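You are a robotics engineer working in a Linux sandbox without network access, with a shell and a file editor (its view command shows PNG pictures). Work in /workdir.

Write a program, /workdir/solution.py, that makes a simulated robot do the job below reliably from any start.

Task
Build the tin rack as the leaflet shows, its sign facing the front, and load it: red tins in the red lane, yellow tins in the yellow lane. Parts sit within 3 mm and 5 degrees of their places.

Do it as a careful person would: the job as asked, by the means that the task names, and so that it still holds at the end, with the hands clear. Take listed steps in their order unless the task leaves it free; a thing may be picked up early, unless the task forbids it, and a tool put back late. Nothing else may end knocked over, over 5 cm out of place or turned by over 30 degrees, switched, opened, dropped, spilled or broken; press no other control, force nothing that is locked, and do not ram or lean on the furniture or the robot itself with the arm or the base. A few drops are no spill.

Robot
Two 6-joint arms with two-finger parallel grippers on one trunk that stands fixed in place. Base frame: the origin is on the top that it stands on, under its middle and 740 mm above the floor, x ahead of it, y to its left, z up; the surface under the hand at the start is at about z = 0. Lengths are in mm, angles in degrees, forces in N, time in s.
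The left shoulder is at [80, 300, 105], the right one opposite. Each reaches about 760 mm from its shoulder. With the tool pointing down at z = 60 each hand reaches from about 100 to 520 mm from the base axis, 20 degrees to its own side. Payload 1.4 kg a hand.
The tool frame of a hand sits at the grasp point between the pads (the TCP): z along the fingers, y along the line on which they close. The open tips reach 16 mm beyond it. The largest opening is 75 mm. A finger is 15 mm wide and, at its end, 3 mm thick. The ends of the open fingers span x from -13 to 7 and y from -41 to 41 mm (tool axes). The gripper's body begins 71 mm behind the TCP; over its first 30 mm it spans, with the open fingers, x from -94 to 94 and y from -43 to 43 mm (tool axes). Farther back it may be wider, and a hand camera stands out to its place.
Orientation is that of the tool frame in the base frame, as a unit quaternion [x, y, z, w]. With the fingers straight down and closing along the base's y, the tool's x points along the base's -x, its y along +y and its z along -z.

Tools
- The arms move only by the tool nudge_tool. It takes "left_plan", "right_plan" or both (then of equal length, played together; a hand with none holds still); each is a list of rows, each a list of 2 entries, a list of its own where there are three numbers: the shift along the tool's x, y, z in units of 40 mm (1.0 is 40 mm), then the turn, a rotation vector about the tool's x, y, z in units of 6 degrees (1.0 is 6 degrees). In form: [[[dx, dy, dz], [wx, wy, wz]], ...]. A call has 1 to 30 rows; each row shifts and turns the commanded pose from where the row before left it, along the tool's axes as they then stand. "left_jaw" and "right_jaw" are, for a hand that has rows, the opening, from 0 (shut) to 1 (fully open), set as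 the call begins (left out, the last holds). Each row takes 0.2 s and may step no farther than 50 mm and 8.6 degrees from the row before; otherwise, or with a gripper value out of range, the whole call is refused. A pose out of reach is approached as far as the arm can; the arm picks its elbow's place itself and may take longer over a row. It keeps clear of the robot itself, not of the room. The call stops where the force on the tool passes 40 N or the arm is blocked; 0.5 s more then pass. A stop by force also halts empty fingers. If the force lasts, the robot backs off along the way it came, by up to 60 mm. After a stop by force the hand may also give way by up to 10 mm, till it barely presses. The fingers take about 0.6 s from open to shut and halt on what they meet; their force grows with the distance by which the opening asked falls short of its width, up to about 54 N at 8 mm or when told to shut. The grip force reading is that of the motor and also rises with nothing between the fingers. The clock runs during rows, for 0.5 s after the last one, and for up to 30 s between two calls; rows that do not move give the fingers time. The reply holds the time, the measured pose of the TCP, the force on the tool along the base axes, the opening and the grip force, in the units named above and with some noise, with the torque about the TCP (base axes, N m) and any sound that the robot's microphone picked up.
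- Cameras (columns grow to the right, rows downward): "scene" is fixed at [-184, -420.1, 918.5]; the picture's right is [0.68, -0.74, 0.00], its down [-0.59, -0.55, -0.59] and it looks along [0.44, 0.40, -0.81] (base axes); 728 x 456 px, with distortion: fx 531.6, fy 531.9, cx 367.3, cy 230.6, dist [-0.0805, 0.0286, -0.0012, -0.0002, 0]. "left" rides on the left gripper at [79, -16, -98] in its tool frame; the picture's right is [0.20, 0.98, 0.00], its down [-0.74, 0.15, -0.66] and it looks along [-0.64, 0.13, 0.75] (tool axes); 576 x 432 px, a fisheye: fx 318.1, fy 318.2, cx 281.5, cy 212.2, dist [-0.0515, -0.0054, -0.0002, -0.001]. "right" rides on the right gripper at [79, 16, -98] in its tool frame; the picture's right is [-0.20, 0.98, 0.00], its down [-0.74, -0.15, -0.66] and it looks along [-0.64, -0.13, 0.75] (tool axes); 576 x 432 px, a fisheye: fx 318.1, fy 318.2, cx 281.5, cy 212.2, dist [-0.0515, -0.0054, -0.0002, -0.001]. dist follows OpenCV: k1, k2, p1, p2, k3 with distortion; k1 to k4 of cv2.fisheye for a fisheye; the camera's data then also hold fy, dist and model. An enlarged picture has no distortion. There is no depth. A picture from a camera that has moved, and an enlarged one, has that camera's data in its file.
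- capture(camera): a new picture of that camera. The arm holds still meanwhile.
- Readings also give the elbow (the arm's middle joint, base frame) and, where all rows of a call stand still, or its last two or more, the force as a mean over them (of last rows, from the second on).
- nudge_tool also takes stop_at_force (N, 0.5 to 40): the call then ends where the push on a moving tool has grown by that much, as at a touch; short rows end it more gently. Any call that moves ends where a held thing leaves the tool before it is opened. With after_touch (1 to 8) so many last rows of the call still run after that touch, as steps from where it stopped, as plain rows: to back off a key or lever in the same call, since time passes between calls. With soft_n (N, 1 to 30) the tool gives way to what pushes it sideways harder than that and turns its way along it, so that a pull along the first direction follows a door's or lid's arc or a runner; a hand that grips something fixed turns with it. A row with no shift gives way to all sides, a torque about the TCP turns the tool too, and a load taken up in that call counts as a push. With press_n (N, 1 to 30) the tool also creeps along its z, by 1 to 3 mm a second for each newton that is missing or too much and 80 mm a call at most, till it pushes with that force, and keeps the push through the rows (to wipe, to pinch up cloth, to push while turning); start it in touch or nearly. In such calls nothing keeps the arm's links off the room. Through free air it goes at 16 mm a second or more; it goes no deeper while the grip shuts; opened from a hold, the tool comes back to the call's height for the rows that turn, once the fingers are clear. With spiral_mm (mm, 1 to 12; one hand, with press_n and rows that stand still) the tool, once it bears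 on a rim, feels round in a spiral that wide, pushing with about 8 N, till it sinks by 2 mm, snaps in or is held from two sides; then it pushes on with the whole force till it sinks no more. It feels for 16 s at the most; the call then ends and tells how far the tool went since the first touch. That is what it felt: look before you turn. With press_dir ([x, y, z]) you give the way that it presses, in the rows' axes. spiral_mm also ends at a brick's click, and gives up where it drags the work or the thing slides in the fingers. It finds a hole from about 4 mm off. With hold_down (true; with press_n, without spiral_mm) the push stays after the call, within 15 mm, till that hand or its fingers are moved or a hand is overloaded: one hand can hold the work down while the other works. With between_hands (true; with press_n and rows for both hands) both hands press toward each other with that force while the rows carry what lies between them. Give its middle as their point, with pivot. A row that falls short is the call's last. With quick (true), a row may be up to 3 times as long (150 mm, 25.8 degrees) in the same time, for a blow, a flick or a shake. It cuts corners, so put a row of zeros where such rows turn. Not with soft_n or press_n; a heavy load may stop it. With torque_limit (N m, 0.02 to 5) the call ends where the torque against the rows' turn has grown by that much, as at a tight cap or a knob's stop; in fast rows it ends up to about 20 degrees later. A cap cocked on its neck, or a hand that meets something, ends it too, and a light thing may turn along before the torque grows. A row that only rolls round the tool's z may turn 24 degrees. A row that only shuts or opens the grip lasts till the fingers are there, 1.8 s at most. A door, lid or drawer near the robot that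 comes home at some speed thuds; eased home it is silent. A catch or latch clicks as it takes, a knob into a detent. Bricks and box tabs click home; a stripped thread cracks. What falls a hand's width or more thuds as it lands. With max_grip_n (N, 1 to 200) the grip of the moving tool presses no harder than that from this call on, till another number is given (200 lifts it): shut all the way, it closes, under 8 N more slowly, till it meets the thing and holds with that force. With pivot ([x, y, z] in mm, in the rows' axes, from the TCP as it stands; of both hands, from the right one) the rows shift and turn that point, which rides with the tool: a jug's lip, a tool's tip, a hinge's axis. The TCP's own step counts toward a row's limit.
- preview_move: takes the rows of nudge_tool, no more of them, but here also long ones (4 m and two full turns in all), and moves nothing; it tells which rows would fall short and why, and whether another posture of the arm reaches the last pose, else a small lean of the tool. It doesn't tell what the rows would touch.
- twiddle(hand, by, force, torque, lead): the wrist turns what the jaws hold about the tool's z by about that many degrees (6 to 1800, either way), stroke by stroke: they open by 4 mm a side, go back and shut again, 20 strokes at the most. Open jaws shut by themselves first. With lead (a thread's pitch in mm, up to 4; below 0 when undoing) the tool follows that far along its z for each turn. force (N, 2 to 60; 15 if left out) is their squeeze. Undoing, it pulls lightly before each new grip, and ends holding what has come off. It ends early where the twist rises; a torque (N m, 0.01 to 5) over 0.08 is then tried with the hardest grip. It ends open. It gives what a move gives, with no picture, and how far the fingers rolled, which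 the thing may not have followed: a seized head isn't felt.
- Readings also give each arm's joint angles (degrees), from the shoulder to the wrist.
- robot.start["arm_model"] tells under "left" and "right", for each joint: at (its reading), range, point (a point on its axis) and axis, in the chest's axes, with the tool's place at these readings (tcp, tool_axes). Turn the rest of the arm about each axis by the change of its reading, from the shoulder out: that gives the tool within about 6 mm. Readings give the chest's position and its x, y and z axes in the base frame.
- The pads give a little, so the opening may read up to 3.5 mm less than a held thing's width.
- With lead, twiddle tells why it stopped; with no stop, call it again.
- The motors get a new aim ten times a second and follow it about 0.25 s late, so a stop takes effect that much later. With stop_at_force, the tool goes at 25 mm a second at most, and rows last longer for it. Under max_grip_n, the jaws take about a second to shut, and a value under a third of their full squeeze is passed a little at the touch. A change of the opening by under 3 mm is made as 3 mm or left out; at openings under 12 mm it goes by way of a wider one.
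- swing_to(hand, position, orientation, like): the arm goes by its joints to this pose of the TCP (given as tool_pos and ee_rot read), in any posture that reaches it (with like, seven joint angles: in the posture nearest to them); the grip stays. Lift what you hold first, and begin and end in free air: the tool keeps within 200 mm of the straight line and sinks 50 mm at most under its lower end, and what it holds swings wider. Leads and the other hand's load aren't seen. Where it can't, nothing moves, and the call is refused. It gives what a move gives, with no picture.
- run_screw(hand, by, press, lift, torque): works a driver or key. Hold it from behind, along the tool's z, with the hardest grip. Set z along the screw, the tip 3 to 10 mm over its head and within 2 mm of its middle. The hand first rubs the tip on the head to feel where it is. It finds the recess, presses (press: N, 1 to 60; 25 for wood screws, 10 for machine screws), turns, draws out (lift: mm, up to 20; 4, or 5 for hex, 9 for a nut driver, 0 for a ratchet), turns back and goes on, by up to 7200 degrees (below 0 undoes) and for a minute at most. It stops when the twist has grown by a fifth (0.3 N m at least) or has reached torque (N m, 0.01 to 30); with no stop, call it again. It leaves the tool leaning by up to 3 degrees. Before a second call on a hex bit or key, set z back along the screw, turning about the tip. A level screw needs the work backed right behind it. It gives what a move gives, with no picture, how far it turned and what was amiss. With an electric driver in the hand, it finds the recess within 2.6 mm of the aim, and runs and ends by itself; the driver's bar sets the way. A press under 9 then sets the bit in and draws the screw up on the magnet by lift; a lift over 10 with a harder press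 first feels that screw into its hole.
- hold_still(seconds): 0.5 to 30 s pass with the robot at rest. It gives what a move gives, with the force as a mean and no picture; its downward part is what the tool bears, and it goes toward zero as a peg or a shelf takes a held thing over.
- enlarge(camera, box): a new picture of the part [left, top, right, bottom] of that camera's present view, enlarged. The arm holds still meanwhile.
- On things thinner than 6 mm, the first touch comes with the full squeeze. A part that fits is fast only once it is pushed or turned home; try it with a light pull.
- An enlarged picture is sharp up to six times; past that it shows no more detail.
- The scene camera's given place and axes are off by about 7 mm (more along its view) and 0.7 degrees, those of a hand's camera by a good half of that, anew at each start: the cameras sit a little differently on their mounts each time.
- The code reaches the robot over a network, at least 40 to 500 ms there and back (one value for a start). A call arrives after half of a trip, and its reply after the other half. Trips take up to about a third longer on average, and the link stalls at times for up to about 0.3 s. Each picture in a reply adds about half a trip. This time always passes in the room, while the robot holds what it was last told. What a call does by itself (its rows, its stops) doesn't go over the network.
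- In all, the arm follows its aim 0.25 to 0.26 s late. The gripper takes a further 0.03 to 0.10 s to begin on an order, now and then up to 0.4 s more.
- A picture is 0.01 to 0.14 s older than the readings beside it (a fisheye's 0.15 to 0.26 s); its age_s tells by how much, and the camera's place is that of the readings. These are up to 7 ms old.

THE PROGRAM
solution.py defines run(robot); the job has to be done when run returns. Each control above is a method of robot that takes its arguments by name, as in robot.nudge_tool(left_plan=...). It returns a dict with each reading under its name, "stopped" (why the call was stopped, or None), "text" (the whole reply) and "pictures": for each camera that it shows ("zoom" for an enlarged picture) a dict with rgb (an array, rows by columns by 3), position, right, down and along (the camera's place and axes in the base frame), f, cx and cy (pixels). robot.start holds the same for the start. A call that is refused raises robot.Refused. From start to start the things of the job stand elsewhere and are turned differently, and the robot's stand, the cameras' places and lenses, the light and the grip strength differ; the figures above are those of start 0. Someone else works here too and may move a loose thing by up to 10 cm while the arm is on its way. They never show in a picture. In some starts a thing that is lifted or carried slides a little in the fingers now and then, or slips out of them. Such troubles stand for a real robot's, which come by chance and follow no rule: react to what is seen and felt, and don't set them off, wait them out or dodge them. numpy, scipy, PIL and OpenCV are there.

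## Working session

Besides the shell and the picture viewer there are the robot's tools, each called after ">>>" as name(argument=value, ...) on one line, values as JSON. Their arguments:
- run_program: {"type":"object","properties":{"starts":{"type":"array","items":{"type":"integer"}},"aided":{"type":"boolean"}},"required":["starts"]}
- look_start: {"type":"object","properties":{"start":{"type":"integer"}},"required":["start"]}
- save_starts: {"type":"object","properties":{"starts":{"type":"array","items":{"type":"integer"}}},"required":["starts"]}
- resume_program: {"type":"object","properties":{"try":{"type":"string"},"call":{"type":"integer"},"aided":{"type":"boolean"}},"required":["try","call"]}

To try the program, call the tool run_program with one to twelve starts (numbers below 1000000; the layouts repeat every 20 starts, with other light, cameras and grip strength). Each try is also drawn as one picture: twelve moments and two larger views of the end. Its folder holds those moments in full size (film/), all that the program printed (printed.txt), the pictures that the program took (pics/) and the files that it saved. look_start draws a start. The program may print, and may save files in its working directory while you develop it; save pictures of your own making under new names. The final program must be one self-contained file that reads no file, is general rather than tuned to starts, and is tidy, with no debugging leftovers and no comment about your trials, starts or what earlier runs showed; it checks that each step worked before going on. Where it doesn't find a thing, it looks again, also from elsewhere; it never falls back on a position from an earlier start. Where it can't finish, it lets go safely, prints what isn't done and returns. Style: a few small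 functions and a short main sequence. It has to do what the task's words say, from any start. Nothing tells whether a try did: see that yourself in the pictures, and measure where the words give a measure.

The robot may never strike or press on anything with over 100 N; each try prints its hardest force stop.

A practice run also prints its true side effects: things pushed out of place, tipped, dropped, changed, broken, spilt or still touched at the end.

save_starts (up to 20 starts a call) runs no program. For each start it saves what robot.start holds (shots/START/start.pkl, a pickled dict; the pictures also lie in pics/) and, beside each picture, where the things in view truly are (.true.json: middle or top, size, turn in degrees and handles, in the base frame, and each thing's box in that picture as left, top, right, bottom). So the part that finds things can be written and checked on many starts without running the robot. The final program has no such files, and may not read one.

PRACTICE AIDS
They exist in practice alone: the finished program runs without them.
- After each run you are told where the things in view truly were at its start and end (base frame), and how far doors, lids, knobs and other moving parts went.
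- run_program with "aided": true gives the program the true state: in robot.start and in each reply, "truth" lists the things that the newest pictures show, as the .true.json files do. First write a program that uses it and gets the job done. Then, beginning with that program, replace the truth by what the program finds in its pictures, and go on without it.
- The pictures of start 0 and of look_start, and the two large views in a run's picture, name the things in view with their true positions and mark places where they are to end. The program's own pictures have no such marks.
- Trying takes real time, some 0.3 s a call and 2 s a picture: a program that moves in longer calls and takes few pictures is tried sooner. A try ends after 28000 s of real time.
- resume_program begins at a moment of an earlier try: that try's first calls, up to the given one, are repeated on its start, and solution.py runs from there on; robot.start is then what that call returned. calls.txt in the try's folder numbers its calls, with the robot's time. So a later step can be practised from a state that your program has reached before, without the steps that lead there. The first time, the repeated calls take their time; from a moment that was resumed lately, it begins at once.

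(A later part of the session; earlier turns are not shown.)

>>> run_program(starts=[181,182,184,185,186,190,192,193,194,196,207,211], aided=true)

```text
start 181: the program ran to its end; ended at 786 s after 604 calls; force stops 0; side effects: none; picture: runs/058_start181/film.png
truly, at the start (base frame, mm): tin rack base middle [353.0, 121.0, 11.0], turned -81.0 degrees; lane wall middle [332.0, 523.0, 51.0], turned -96.0 degrees; lane wall middle [327.0, 477.0, 51.0], turned -96.0 degrees; lane wall middle [322.0, 432.0, 51.0], turned -96.0 degrees; cross bar middle [318.0, 386.0, 27.0], turned -6.0 degrees; cross bar middle [313.0, 340.0, 27.0], turned -6.0 degrees; lane ramp middle [341.0, -285.0, 25.0], turned -89.0 degrees; lane ramp middle [331.0, -379.0, 24.0], turned 126.0 degrees; tomato paste tin middle [251.0, -104.0, 36.0], turned -90.0 degrees; tomato paste tin middle [339.0, -104.0, 36.0], turned -90.0 degrees; tomato paste tin middle [427.0, -103.0, 36.0], turned -90.0 degrees; chilli paste tin middle [252.0, -204.0, 36.0], turned -90.0 degrees; chilli paste tin middle [340.0, -204.0, 36.0], turned -90.0 degrees; chilli paste tin middle [428.0, -203.0, 36.0], turned -91.0 degrees; rack sign middle [308.0, 294.0, 27.0], turned -6.0 degrees; tin board middle [340.0, -217.0, 9.0], turned -89.0 degrees
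truly, at the end (base frame, mm): tin rack base middle [353.0, 121.0, 11.0], turned -81.0 degrees; lane wall middle [375.0, 43.0, 54.0], turned -81.0 degrees; lane wall middle [362.0, 122.0, 54.0], turned -81.0 degrees; lane wall middle [349.0, 201.0, 54.0], turned -81.0 degrees; cross bar middle [453.0, 137.0, 85.0], turned -81.0 degrees; cross bar middle [271.0, 107.0, 61.0], turned -81.0 degrees; tomato paste tin middle [398.0, 167.0, 70.0], turned 9.0 degrees; tomato paste tin middle [346.0, 159.0, 65.0], turned 9.0 degrees; tomato paste tin middle [294.0, 151.0, 59.0], turned 9.0 degrees; chilli paste tin middle [411.0, 89.0, 70.0], turned 9.0 degrees; chilli paste tin middle [359.0, 79.0, 65.0], turned 9.0 degrees; chilli paste tin middle [307.0, 72.0, 59.0], turned 9.0 degrees; rack sign middle [243.0, 104.0, 29.0], turned -81.0 degrees; tin board middle [340.0, -217.0, 9.0], turned -89.0 degrees; plywood parts board middle [320.0, 409.0, 15.0], turned -96.0 degrees; tin rack leaflet middle [605.0, 120.0, 133.0], turned -90.0 degrees
  first release true tilt [7]
  placed true tilt [7]
  step 11 call 449 the rack is not where it was
  measured 6.7 true tilt [7]
  measured 0.1 true tilt [0]
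  end true tilt [0, 0, 1, 0, 0, 0, 0]
done, real 1772

start 182: the program ran to its end; ended at 760 s after 524 calls; force stops 0; side effects: none; picture: runs/058_start182/film.png
truly, at the start (base frame, mm): tin rack base middle [304.0, 98.0, 11.0], turned -103.0 degrees; lane wall middle [350.0, 523.0, 51.0], turned -90.0 degrees; lane wall middle [349.0, 477.0, 51.0], turned -90.0 degrees; lane wall middle [349.0, 431.0, 51.0], turned -90.0 degrees; cross bar middle [349.0, 385.0, 27.0], turned 0.0 degrees; cross bar middle [348.0, 339.0, 27.0], turned 0.0 degrees; lane ramp middle [342.0, -280.0, 25.0], turned -92.0 degrees; lane ramp middle [356.0, -366.0, 25.0], turned -92.0 degrees; tomato paste tin middle [260.0, -97.0, 36.0], turned -96.0 degrees; tomato paste tin middle [348.0, -99.0, 36.0], turned -96.0 degrees; tomato paste tin middle [436.0, -102.0, 36.0], turned -96.0 degrees; chilli paste tin middle [257.0, -196.0, 36.0], turned -96.0 degrees; chilli paste tin middle [345.0, -199.0, 36.0], turned -96.0 degrees; chilli paste tin middle [433.0, -202.0, 36.0], turned -96.0 degrees; rack sign middle [348.0, 293.0, 27.0], turned 0.0 degrees; tin board middle [344.0, -212.0, 9.0], turned -92.0 degrees
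truly, at the end (base frame, mm): tin rack base middle [304.0, 98.0, 11.0], turned -103.0 degrees; lane wall middle [297.0, 17.0, 54.0], turned -103.0 degrees; lane wall middle [314.0, 96.0, 54.0], turned -102.0 degrees; lane wall middle [331.0, 173.0, 54.0], turned -103.0 degrees; cross bar middle [404.0, 75.0, 85.0], turned 78.0 degrees; cross bar middle [224.0, 115.0, 61.0], turned -102.0 degrees; lane ramp middle [320.0, 135.0, 31.0], turned -103.0 degrees; lane ramp middle [301.0, 57.0, 31.0], turned -102.0 degrees; tomato paste tin middle [364.0, 124.0, 70.0], turned -13.0 degrees; tomato paste tin middle [312.0, 135.0, 65.0], turned -13.0 degrees; tomato paste tin middle [261.0, 147.0, 59.0], turned -13.0 degrees; chilli paste tin middle [347.0, 49.0, 71.0], turned -12.0 degrees; chilli paste tin middle [296.0, 60.0, 65.0], turned -12.0 degrees; chilli paste tin middle [244.0, 70.0, 59.0], turned -12.0 degrees; rack sign middle [196.0, 121.0, 29.0], turned -103.0 degrees; tin board middle [344.0, -212.0, 9.0], turned -92.0 degrees
  step 0 call 54 stopped in row 6 (right hand): the held thing left the tool; the commanded pose is now the measured one
  first release true tilt [0]
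  placed true tilt [0]
  measured -0.4 true tilt [0]
  end true tilt [0, 0, 0, 0, 0, 0, 0, 0]
done, real 1685

start 184: the program ran to its end; ended at 864 s after 548 calls; force stops 0; side effects: none; picture: runs/058_start184/film.png
truly, at the start (base frame, mm): tin rack base middle [323.0, 27.0, 11.0], turned -91.0 degrees; lane wall middle [282.0, 420.0, 51.0], turned -86.0 degrees; lane wall middle [285.0, 374.0, 51.0], turned -86.0 degrees; lane wall middle [288.0, 328.0, 51.0], turned -86.0 degrees; cross bar middle [291.0, 282.0, 27.0], turned 4.0 degrees; cross bar middle [294.0, 236.0, 27.0], turned 4.0 degrees; lane ramp middle [310.0, -344.0, 25.0], turned -96.0 degrees; lane ramp middle [263.0, -445.0, 23.0], turned 128.0 degrees; tomato paste tin middle [241.0, -155.0, 36.0], turned -95.0 degrees; tomato paste tin middle [329.0, -164.0, 36.0], turned -95.0 degrees; tomato paste tin middle [416.0, -173.0, 36.0], turned -95.0 degrees; chilli paste tin middle [231.0, -254.0, 36.0], turned -95.0 degrees; chilli paste tin middle [319.0, -263.0, 36.0], turned -95.0 degrees; chilli paste tin middle [406.0, -272.0, 36.0], turned -96.0 degrees; rack sign middle [297.0, 190.0, 27.0], turned 4.0 degrees; tin board middle [317.0, -276.0, 9.0], turned -96.0 degrees
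truly, at the end (base frame, mm): tin rack base middle [323.0, 27.0, 11.0], turned -91.0 degrees; lane wall middle [331.0, -54.0, 54.0], turned -91.0 degrees; lane wall middle [332.0, 27.0, 54.0], turned -91.0 degrees; lane wall middle [333.0, 107.0, 54.0], turned -91.0 degrees; cross bar middle [424.0, 25.0, 85.0], turned -91.0 degrees; cross bar middle [240.0, 28.0, 61.0], turned -91.0 degrees; lane ramp middle [330.0, 67.0, 31.0], turned -91.0 degrees; lane ramp middle [328.0, -13.0, 31.0], turned -91.0 degrees; tomato paste tin middle [375.0, 68.0, 70.0], turned -1.0 degrees; tomato paste tin middle [322.0, 68.0, 65.0], turned -1.0 degrees; tomato paste tin middle [270.0, 68.0, 59.0], turned -1.0 degrees; chilli paste tin middle [374.0, -12.0, 70.0], turned -1.0 degrees; chilli paste tin middle [321.0, -11.0, 65.0], turned -1.0 degrees; chilli paste tin middle [269.0, -11.0, 59.0], turned -1.0 degrees; rack sign middle [212.0, 28.0, 29.0], turned -91.0 degrees; tin board middle [317.0, -276.0, 9.0], turned -96.0 degrees
  first release true tilt [0]
  placed true tilt [0]
  measured -0.1 true tilt [0]
  end true tilt [1, 0, 0, 0, 0, 0, 0, 0]
done, real 1892

start 185: the program ran to its end; ended at 933 s after 565 calls; force stops 0; side effects: none; picture: runs/058_start185/film.png
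truly, at the start (base frame, mm): tin rack base middle [307.0, 81.0, 11.0], turned -84.0 degrees; lane wall middle [345.0, 475.0, 51.0], turned -90.0 degrees; lane wall middle [345.0, 429.0, 51.0], turned -90.0 degrees; lane wall middle [345.0, 383.0, 51.0], turned -90.0 degrees; cross bar middle [345.0, 337.0, 27.0], turned 0.0 degrees; cross bar middle [345.0, 291.0, 27.0], turned 0.0 degrees; lane ramp middle [291.0, -429.0, 16.0], turned 90.0 degrees; lane ramp middle [484.0, -329.0, 25.0], turned 115.0 degrees; tomato paste tin middle [257.0, -107.0, 36.0], turned -103.0 degrees; tomato paste tin middle [345.0, -107.0, 36.0], turned -103.0 degrees; tomato paste tin middle [433.0, -107.0, 36.0], turned -103.0 degrees; chilli paste tin middle [257.0, -207.0, 36.0], turned -103.0 degrees; chilli paste tin middle [345.0, -207.0, 36.0], turned -103.0 degrees; chilli paste tin middle [433.0, -207.0, 36.0], turned -103.0 degrees; rack sign middle [345.0, 245.0, 27.0], turned 0.0 degrees; plywood parts board middle [345.0, 360.0, 15.0], turned -90.0 degrees
truly, at the end (base frame, mm): tin rack base middle [307.0, 81.0, 11.0], turned -84.0 degrees; lane wall middle [324.0, 3.0, 54.0], turned -84.0 degrees; lane wall middle [316.0, 82.0, 54.0], turned -84.0 degrees; lane wall middle [307.0, 162.0, 54.0], turned -84.0 degrees; cross bar middle [407.0, 92.0, 85.0], turned -84.0 degrees; cross bar middle [224.0, 72.0, 61.0], turned -84.0 degrees; lane ramp middle [309.0, 121.0, 31.0], turned -84.0 degrees; lane ramp middle [317.0, 42.0, 31.0], turned -84.0 degrees; tomato paste tin middle [354.0, 128.0, 70.0], turned 6.0 degrees; tomato paste tin middle [302.0, 121.0, 65.0], turned 6.0 degrees; tomato paste tin middle [249.0, 114.0, 59.0], turned 6.0 degrees; chilli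 paste tin middle [362.0, 49.0, 70.0], turned 6.0 degrees; chilli paste tin middle [310.0, 43.0, 65.0], turned 6.0 degrees; chilli paste tin middle [257.0, 37.0, 59.0], turned 6.0 degrees; rack sign middle [196.0, 70.0, 29.0], turned -84.0 degrees; plywood parts board middle [345.0, 360.0, 15.0], turned -90.0 degrees
  first release true tilt [4]
  placed true tilt [0]
  measured 0.0 true tilt [0]
  end true tilt [0, 0, 0, 0, 0, 0, 0, 0, 0]
done, real 1873

start 186: the program ran to its end; ended at 748 s after 593 calls; force stops 0; side effects: none; picture: runs/058_start186/film.png
truly, at the start (base frame, mm): tin rack base middle [270.0, 90.0, 11.0], turned -97.0 degrees; lane wall middle [295.0, 475.0, 51.0], turned -90.0 degrees; lane wall middle [295.0, 429.0, 51.0], turned -90.0 degrees; lane wall middle [295.0, 383.0, 51.0], turned -90.0 degrees; cross bar middle [295.0, 337.0, 27.0], turned 0.0 degrees; cross bar middle [295.0, 291.0, 27.0], turned 0.0 degrees; lane ramp middle [280.0, -305.0, 25.0], turned -88.0 degrees; lane ramp middle [384.0, -416.0, 22.0], turned -41.0 degrees; tomato paste tin middle [187.0, -127.0, 36.0], turned -101.0 degrees; tomato paste tin middle [275.0, -124.0, 36.0], turned -101.0 degrees; tomato paste tin middle [363.0, -122.0, 36.0], turned -101.0 degrees; chilli paste tin middle [190.0, -227.0, 36.0], turned -101.0 degrees; chilli paste tin middle [278.0, -224.0, 36.0], turned -101.0 degrees; chilli paste tin middle [366.0, -222.0, 36.0], turned -102.0 degrees; rack sign middle [295.0, 245.0, 27.0], turned 0.0 degrees; plywood parts board middle [295.0, 360.0, 15.0], turned -90.0 degrees
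truly, at the end (base frame, mm): tin rack base middle [270.0, 90.0, 11.0], turned -97.0 degrees; lane wall middle [269.0, 9.0, 54.0], turned -98.0 degrees; lane wall middle [279.0, 88.0, 54.0], turned -98.0 degrees; lane wall middle [290.0, 167.0, 54.0], turned -98.0 degrees; cross bar middle [371.0, 76.0, 85.0], turned -97.0 degrees; cross bar middle [188.0, 100.0, 61.0], turned -97.0 degrees; tomato paste tin middle [326.0, 121.0, 70.0], turned -7.0 degrees; tomato paste tin middle [274.0, 129.0, 65.0], turned -8.0 degrees; tomato paste tin middle [222.0, 136.0, 59.0], turned -7.0 degrees; chilli paste tin middle [316.0, 45.0, 70.0], turned -7.0 degrees; chilli paste tin middle [264.0, 50.0, 65.0], turned -7.0 degrees; chilli paste tin middle [212.0, 57.0, 59.0], turned -7.0 degrees; rack sign middle [160.0, 104.0, 29.0], turned -98.0 degrees; plywood parts board middle [295.0, 360.0, 15.0], turned -90.0 degrees; tin board middle [279.0, -237.0, 9.0], turned -88.0 degrees; tin rack leaflet middle [551.0, 51.0, 133.0], turned -89.0 degrees
  step 1 call 86 there is no clear way
  step 1 call 98 there is no clear way
  first release true tilt [7]
  placed true tilt [5]
  measured 5.3 true tilt [5]
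  measured 0.4 true tilt [0]
  end true tilt [1, 0, 0, 0, 0, 0, 0, 0]
done, real 1725

start 190: the program ran to its end; ended at 873 s after 583 calls; force stops 0; side effects: none; picture: runs/058_start190/film.png
truly, at the start (base frame, mm): tin rack base middle [323.0, 0.0, 11.0], turned -83.0 degrees; lane wall middle [342.0, 420.0, 51.0], turned -89.0 degrees; lane wall middle [343.0, 374.0, 51.0], turned -89.0 degrees; lane wall middle [344.0, 328.0, 51.0], turned -89.0 degrees; cross bar middle [344.0, 282.0, 27.0], turned 1.0 degrees; cross bar middle [345.0, 236.0, 27.0], turned 1.0 degrees; lane ramp middle [314.0, -375.0, 25.0], turned -95.0 degrees; lane ramp middle [346.0, -490.0, 22.0], turned 172.0 degrees; tomato paste tin middle [241.0, -187.0, 36.0], turned -100.0 degrees; tomato paste tin middle [329.0, -194.0, 36.0], turned -100.0 degrees; tomato paste tin middle [416.0, -201.0, 36.0], turned -100.0 degrees; chilli paste tin middle [233.0, -287.0, 36.0], turned -100.0 degrees; chilli paste tin middle [321.0, -294.0, 36.0], turned -100.0 degrees; chilli paste tin middle [408.0, -301.0, 36.0], turned -101.0 degrees; rack sign middle [346.0, 190.0, 27.0], turned 1.0 degrees; plywood parts board middle [344.0, 305.0, 15.0], turned -89.0 degrees
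truly, at the end (base frame, mm): tin rack base middle [323.0, 0.0, 11.0], turned -83.0 degrees; lane wall middle [343.0, -78.0, 54.0], turned -83.0 degrees; lane wall middle [332.0, 1.0, 54.0], turned -83.0 degrees; lane wall middle [322.0, 81.0, 54.0], turned -83.0 degrees; cross bar middle [424.0, 13.0, 85.0], turned -83.0 degrees; cross bar middle [241.0, -11.0, 61.0], turned -83.0 degrees; tomato paste tin middle [369.0, 48.0, 70.0], turned 7.0 degrees; tomato paste tin middle [317.0, 41.0, 65.0], turned 7.0 degrees; tomato paste tin middle [265.0, 33.0, 59.0], turned 7.0 degrees; chilli paste tin middle [380.0, -34.0, 70.0], turned 7.0 degrees; chilli paste tin middle [327.0, -39.0, 65.0], turned 7.0 degrees; chilli paste tin middle [275.0, -45.0, 59.0], turned 7.0 degrees; rack sign middle [213.0, -13.0, 29.0], turned -83.0 degrees; plywood parts board middle [344.0, 305.0, 15.0], turned -89.0 degrees; tin board middle [320.0, -307.0, 9.0], turned -95.0 degrees; clothes basket middle [345.0, 592.0, 45.0], turned -90.0 degrees
  step 7 call 301 the sign is not where it was
  first release true tilt [7]
  placed true tilt [7]
  measured 6.3 true tilt [7]
  measured -0.2 true tilt [0]
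  end true tilt [1, 0, 0, 0, 2, 0, 0, 0]
done, real 1864

start 192: the program ran to its end; ended at 853 s after 607 calls; force stops 0; side effects: none; picture: runs/058_start192/film.png
truly, at the start (base frame, mm): tin rack base middle [295.0, 117.0, 11.0], turned -94.0 degrees; lane wall middle [275.0, 528.0, 51.0], turned -84.0 degrees; lane wall middle [280.0, 482.0, 51.0], turned -84.0 degrees; lane wall middle [285.0, 436.0, 51.0], turned -84.0 degrees; cross bar middle [290.0, 390.0, 27.0], turned 6.0 degrees; cross bar middle [295.0, 345.0, 27.0], turned 6.0 degrees; lane ramp middle [540.0, -306.0, 16.0], turned 107.0 degrees; lane ramp middle [270.0, -385.0, 16.0], turned 70.0 degrees; tomato paste tin middle [189.0, -49.0, 36.0], turned -91.0 degrees; tomato paste tin middle [277.0, -51.0, 36.0], turned -91.0 degrees; tomato paste tin middle [365.0, -54.0, 36.0], turned -92.0 degrees; chilli paste tin middle [187.0, -149.0, 36.0], turned -91.0 degrees; chilli paste tin middle [275.0, -151.0, 36.0], turned -91.0 degrees; chilli paste tin middle [363.0, -154.0, 36.0], turned -92.0 degrees; rack sign middle [300.0, 299.0, 27.0], turned 6.0 degrees; plywood parts board middle [287.0, 413.0, 15.0], turned -84.0 degrees
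truly, at the end (base frame, mm): tin rack base middle [295.0, 117.0, 11.0], turned -94.0 degrees; lane wall middle [299.0, 36.0, 54.0], turned -94.0 degrees; lane wall middle [305.0, 116.0, 54.0], turned -94.0 degrees; lane wall middle [310.0, 196.0, 54.0], turned -94.0 degrees; cross bar middle [397.0, 110.0, 85.0], turned -94.0 degrees; cross bar middle [212.0, 122.0, 61.0], turned -94.0 degrees; lane ramp middle [299.0, 77.0, 31.0], turned -94.0 degrees; lane ramp middle [304.0, 157.0, 31.0], turned -94.0 degrees; tomato paste tin middle [350.0, 155.0, 70.0], turned -4.0 degrees; tomato paste tin middle [297.0, 156.0, 65.0], turned -4.0 degrees; tomato paste tin middle [244.0, 160.0, 59.0], turned -4.0 degrees; chilli paste tin middle [345.0, 75.0, 70.0], turned -4.0 degrees; chilli paste tin middle [292.0, 79.0, 65.0], turned -4.0 degrees; chilli paste tin middle [239.0, 82.0, 59.0], turned -4.0 degrees; rack sign middle [184.0, 124.0, 29.0], turned -94.0 degrees; plywood parts board middle [287.0, 414.0, 15.0], turned -84.0 degrees
  first release true tilt [3]
  placed true tilt [0]
  measured -0.3 true tilt [0]
  end true tilt [0, 0, 0, 0, 0, 0, 0, 0, 0]
done, real 1890

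start 193: the program ran to its end; ended at 1009 s after 597 calls; force stops 0; side effects: none; picture: runs/058_start193/film.png
truly, at the start (base frame, mm): tin rack base middle [269.0, 31.0, 11.0], turned -87.0 degrees; lane wall middle [297.0, 422.0, 51.0], turned -94.0 degrees; lane wall middle [294.0, 376.0, 51.0], turned -94.0 degrees; lane wall middle [291.0, 331.0, 51.0], turned -94.0 degrees; cross bar middle [288.0, 285.0, 27.0], turned -4.0 degrees; cross bar middle [285.0, 239.0, 27.0], turned -4.0 degrees; lane ramp middle [298.0, -335.0, 25.0], turned -91.0 degrees; lane ramp middle [234.0, -488.0, 16.0], turned -108.0 degrees; tomato paste tin middle [213.0, -153.0, 36.0], turned -92.0 degrees; tomato paste tin middle [301.0, -154.0, 36.0], turned -92.0 degrees; tomato paste tin middle [389.0, -156.0, 36.0], turned -92.0 degrees; chilli paste tin middle [211.0, -253.0, 36.0], turned -92.0 degrees; chilli paste tin middle [299.0, -254.0, 36.0], turned -91.0 degrees; chilli paste tin middle [387.0, -256.0, 36.0], turned -92.0 degrees; rack sign middle [282.0, 193.0, 27.0], turned -4.0 degrees; tin board middle [299.0, -267.0, 9.0], turned -91.0 degrees
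truly, at the end (base frame, mm): tin rack base middle [269.0, 31.0, 11.0], turned -87.0 degrees; lane wall middle [283.0, -48.0, 54.0], turned -87.0 degrees; lane wall middle [278.0, 32.0, 54.0], turned -87.0 degrees; lane wall middle [274.0, 111.0, 54.0], turned -87.0 degrees; cross bar middle [370.0, 37.0, 85.0], turned -87.0 degrees; cross bar middle [186.0, 26.0, 61.0], turned -87.0 degrees; lane ramp middle [273.0, 71.0, 31.0], turned -87.0 degrees; lane ramp middle [277.0, -9.0, 31.0], turned -87.0 degrees; tomato paste tin middle [318.0, 75.0, 70.0], turned 3.0 degrees; tomato paste tin middle [266.0, 72.0, 65.0], turned 3.0 degrees; tomato paste tin middle [213.0, 69.0, 59.0], turned 3.0 degrees; chilli paste tin middle [323.0, -4.0, 70.0], turned 3.0 degrees; chilli paste tin middle [270.0, -8.0, 65.0], turned 3.0 degrees; chilli paste tin middle [218.0, -11.0, 59.0], turned 3.0 degrees; rack sign middle [158.0, 24.0, 29.0], turned -87.0 degrees; tin board middle [299.0, -267.0, 9.0], turned -91.0 degrees
  first release true tilt [0]
  placed true tilt [0]
  measured -0.3 true tilt [0]
  end true tilt [0, 1, 1, 0, 0, 0, 0, 0]
done, real 2119

start 194: the program ran to its end; ended at 930 s after 634 calls; force stops 0; side effects: none; picture: runs/058_start194/film.png
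truly, at the start (base frame, mm): tin rack base middle [359.0, -20.0, 11.0], turned -87.0 degrees; lane wall middle [332.0, 381.0, 51.0], turned -97.0 degrees; lane wall middle [327.0, 335.0, 51.0], turned -97.0 degrees; lane wall middle [321.0, 289.0, 51.0], turned -97.0 degrees; cross bar middle [316.0, 244.0, 27.0], turned -7.0 degrees; cross bar middle [310.0, 198.0, 27.0], turned -7.0 degrees; lane ramp middle [605.0, -347.0, 16.0], turned 63.0 degrees; lane ramp middle [292.0, -474.0, 25.0], turned 84.0 degrees; tomato paste tin middle [230.0, -244.0, 36.0], turned -76.0 degrees; tomato paste tin middle [317.0, -233.0, 36.0], turned -76.0 degrees; tomato paste tin middle [404.0, -221.0, 36.0], turned -76.0 degrees; chilli paste tin middle [243.0, -344.0, 36.0], turned -76.0 degrees; chilli paste tin middle [330.0, -332.0, 36.0], turned -76.0 degrees; chilli paste tin middle [417.0, -320.0, 36.0], turned -76.0 degrees; rack sign middle [305.0, 152.0, 27.0], turned -7.0 degrees; plywood parts board middle [318.0, 266.0, 15.0], turned -97.0 degrees
truly, at the end (base frame, mm): tin rack base middle [359.0, -20.0, 11.0], turned -87.0 degrees; lane wall middle [373.0, -100.0, 54.0], turned -87.0 degrees; lane wall middle [368.0, -20.0, 54.0], turned -87.0 degrees; lane wall middle [364.0, 60.0, 54.0], turned -87.0 degrees; cross bar middle [460.0, -15.0, 85.0], turned -87.0 degrees; cross bar middle [276.0, -25.0, 61.0], turned -87.0 degrees; lane ramp middle [363.0, 20.0, 31.0], turned -87.0 degrees; lane ramp middle [367.0, -60.0, 31.0], turned -87.0 degrees; tomato paste tin middle [408.0, 23.0, 70.0], turned 3.0 degrees; tomato paste tin middle [356.0, 21.0, 65.0], turned 3.0 degrees; tomato paste tin middle [303.0, 16.0, 59.0], turned 3.0 degrees; chilli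 paste tin middle [413.0, -56.0, 70.0], turned 3.0 degrees; chilli paste tin middle [360.0, -60.0, 65.0], turned 3.0 degrees; chilli paste tin middle [308.0, -62.0, 59.0], turned 3.0 degrees; rack sign middle [248.0, -26.0, 29.0], turned -87.0 degrees; plywood parts board middle [318.0, 267.0, 15.0], turned -97.0 degrees
  first release true tilt [4]
  placed true tilt [0]
  measured 0.2 true tilt [0]
  end true tilt [1, 0, 0, 0, 0, 0, 0, 0, 0]
done, real 2065

start 196: the program ran to its end; ended at 719 s after 523 calls; force stops 0; side effects: none; picture: runs/058_start196/film.png
truly, at the start (base frame, mm): tin rack base middle [319.0, 102.0, 11.0], turned -86.0 degrees; lane wall middle [309.0, 519.0, 51.0], turned -81.0 degrees; lane wall middle [316.0, 473.0, 51.0], turned -81.0 degrees; lane wall middle [324.0, 428.0, 51.0], turned -81.0 degrees; cross bar middle [331.0, 382.0, 27.0], turned 9.0 degrees; cross bar middle [338.0, 337.0, 27.0], turned 9.0 degrees; lane ramp middle [339.0, -251.0, 25.0], turned -89.0 degrees; lane ramp middle [270.0, -366.0, 22.0], turned -136.0 degrees; tomato paste tin middle [248.0, -72.0, 36.0], turned -84.0 degrees; tomato paste tin middle [335.0, -70.0, 36.0], turned -84.0 degrees; tomato paste tin middle [423.0, -69.0, 36.0], turned -84.0 degrees; chilli paste tin middle [249.0, -172.0, 36.0], turned -84.0 degrees; chilli paste tin middle [337.0, -170.0, 36.0], turned -83.0 degrees; chilli paste tin middle [425.0, -169.0, 36.0], turned -84.0 degrees; rack sign middle [345.0, 291.0, 27.0], turned 9.0 degrees; plywood parts board middle [327.0, 405.0, 15.0], turned -81.0 degrees
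truly, at the end (base frame, mm): tin rack base middle [319.0, 102.0, 11.0], turned -86.0 degrees; lane wall middle [334.0, 23.0, 54.0], turned -86.0 degrees; lane wall middle [329.0, 104.0, 54.0], turned -86.0 degrees; lane wall middle [323.0, 183.0, 54.0], turned -86.0 degrees; cross bar middle [421.0, 110.0, 85.0], turned -86.0 degrees; cross bar middle [237.0, 97.0, 61.0], turned -86.0 degrees; lane ramp middle [323.0, 142.0, 31.0], turned -87.0 degrees; lane ramp middle [328.0, 63.0, 31.0], turned -87.0 degrees; tomato paste tin middle [368.0, 146.0, 70.0], turned 4.0 degrees; tomato paste tin middle [316.0, 143.0, 65.0], turned 4.0 degrees; tomato paste tin middle [263.0, 138.0, 59.0], turned 4.0 degrees; chilli paste tin middle [374.0, 68.0, 70.0], turned 4.0 degrees; chilli paste tin middle [321.0, 64.0, 65.0], turned 4.0 degrees; chilli paste tin middle [269.0, 60.0, 59.0], turned 4.0 degrees; rack sign middle [208.0, 95.0, 29.0], turned -86.0 degrees; plywood parts board middle [327.0, 405.0, 15.0], turned -81.0 degrees
  first release true tilt [4]
  placed true tilt [0]
  measured -0.1 true tilt [0]
  end true tilt [1, 1, 1, 0, 0, 0, 0, 0, 0]
done, real 1710

start 207: the program ran to its end; ended at 1117 s after 775 calls; force stops 0; side effects: none; picture: runs/058_start207/film.png
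truly, at the start (base frame, mm): tin rack base middle [339.0, 28.0, 11.0], turned 104.0 degrees; lane wall middle [307.0, 433.0, 51.0], turned -91.0 degrees; lane wall middle [307.0, 387.0, 51.0], turned -91.0 degrees; lane wall middle [306.0, 341.0, 51.0], turned -91.0 degrees; cross bar middle [305.0, 295.0, 27.0], turned -1.0 degrees; cross bar middle [304.0, 249.0, 27.0], turned -1.0 degrees; lane ramp middle [381.0, -493.0, 16.0], turned 59.0 degrees; lane ramp middle [348.0, -356.0, 25.0], turned 97.0 degrees; tomato paste tin middle [257.0, -157.0, 36.0], turned -89.0 degrees; tomato paste tin middle [345.0, -157.0, 36.0], turned -90.0 degrees; tomato paste tin middle [433.0, -157.0, 36.0], turned -90.0 degrees; chilli paste tin middle [257.0, -257.0, 36.0], turned -89.0 degrees; chilli paste tin middle [345.0, -257.0, 36.0], turned -89.0 degrees; chilli paste tin middle [433.0, -257.0, 36.0], turned -90.0 degrees; rack sign middle [303.0, 203.0, 27.0], turned -1.0 degrees; tin board middle [345.0, -270.0, 9.0], turned -90.0 degrees
truly, at the end (base frame, mm): tin rack base middle [303.0, 47.0, 11.0], turned -89.0 degrees; lane wall middle [314.0, -33.0, 54.0], turned -89.0 degrees; lane wall middle [313.0, 47.0, 54.0], turned -89.0 degrees; lane wall middle [312.0, 127.0, 54.0], turned -89.0 degrees; cross bar middle [405.0, 48.0, 85.0], turned -89.0 degrees; cross bar middle [221.0, 46.0, 61.0], turned -89.0 degrees; tomato paste tin middle [355.0, 88.0, 70.0], turned 1.0 degrees; tomato paste tin middle [302.0, 88.0, 65.0], turned 1.0 degrees; tomato paste tin middle [249.0, 87.0, 59.0], turned 1.0 degrees; chilli paste tin middle [356.0, 10.0, 70.0], turned 1.0 degrees; chilli paste tin middle [303.0, 8.0, 65.0], turned 1.0 degrees; chilli paste tin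 middle [250.0, 8.0, 59.0], turned 1.0 degrees; rack sign middle [193.0, 45.0, 29.0], turned -89.0 degrees; tin board middle [345.0, -270.0, 9.0], turned -90.0 degrees; plywood parts board middle [305.0, 319.0, 15.0], turned -91.0 degrees; clothes basket middle [345.0, 592.0, 45.0], turned -90.0 degrees
  step 6 call 439 the cross bar in the hand can't be made out
  first release true tilt [7]
  placed true tilt [7]
  measured 6.4 true tilt [7]
  measured -0.2 true tilt [0]
  end true tilt [0, 0, 0, 0, 1, 0, 0, 0]
done, real 2336

start 211: the program ran to its end; ended at 820 s after 560 calls; force stops 0; side effects: none; picture: runs/058_start211/film.png
truly, at the start (base frame, mm): tin rack base middle [366.0, 44.0, 11.0], turned 91.0 degrees; lane wall middle [299.0, 431.0, 51.0], turned -91.0 degrees; lane wall middle [299.0, 385.0, 51.0], turned -91.0 degrees; lane wall middle [298.0, 339.0, 51.0], turned -91.0 degrees; cross bar middle [298.0, 293.0, 27.0], turned -1.0 degrees; cross bar middle [297.0, 247.0, 27.0], turned -1.0 degrees; lane ramp middle [157.0, -111.0, 16.0], turned -13.0 degrees; lane ramp middle [324.0, -382.0, 25.0], turned -83.0 degrees; tomato paste tin middle [254.0, -194.0, 36.0], turned -92.0 degrees; tomato paste tin middle [342.0, -198.0, 36.0], turned -92.0 degrees; tomato paste tin middle [430.0, -201.0, 36.0], turned -92.0 degrees; chilli paste tin middle [250.0, -294.0, 36.0], turned -92.0 degrees; chilli paste tin middle [338.0, -298.0, 36.0], turned -92.0 degrees; chilli paste tin middle [426.0, -301.0, 36.0], turned -92.0 degrees; rack sign middle [296.0, 201.0, 27.0], turned -1.0 degrees; tin board middle [337.0, -311.0, 9.0], turned -92.0 degrees
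truly, at the end (base frame, mm): tin rack base middle [306.0, 16.0, 11.0], turned -77.0 degrees; lane wall middle [333.0, -61.0, 54.0], turned -77.0 degrees; lane wall middle [315.0, 17.0, 54.0], turned -77.0 degrees; lane wall middle [297.0, 95.0, 54.0], turned -77.0 degrees; cross bar middle [405.0, 38.0, 85.0], turned -77.0 degrees; cross bar middle [225.0, -3.0, 61.0], turned -77.0 degrees; lane ramp middle [321.0, -22.0, 31.0], turned -77.0 degrees; lane ramp middle [303.0, 57.0, 31.0], turned -77.0 degrees; tomato paste tin middle [347.0, 67.0, 70.0], turned 13.0 degrees; tomato paste tin middle [296.0, 55.0, 65.0], turned 13.0 degrees; tomato paste tin middle [245.0, 42.0, 59.0], turned 13.0 degrees; chilli paste tin middle [365.0, -11.0, 70.0], turned 13.0 degrees; chilli paste tin middle [314.0, -23.0, 65.0], turned 13.0 degrees; chilli paste tin middle [262.0, -34.0, 59.0], turned 13.0 degrees; rack sign middle [198.0, -8.0, 29.0], turned -77.0 degrees; tin board middle [337.0, -311.0, 9.0], turned -92.0 degrees
  step 0 call 76 stopped in row 6 (right hand): the held thing left the tool; the commanded pose is now the measured one
  first release true tilt [0]
  placed true tilt [0]
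  measured 0.0 true tilt [0]
  end true tilt [1, 0, 0, 0, 0, 0, 0, 0]
done, real 1766
```

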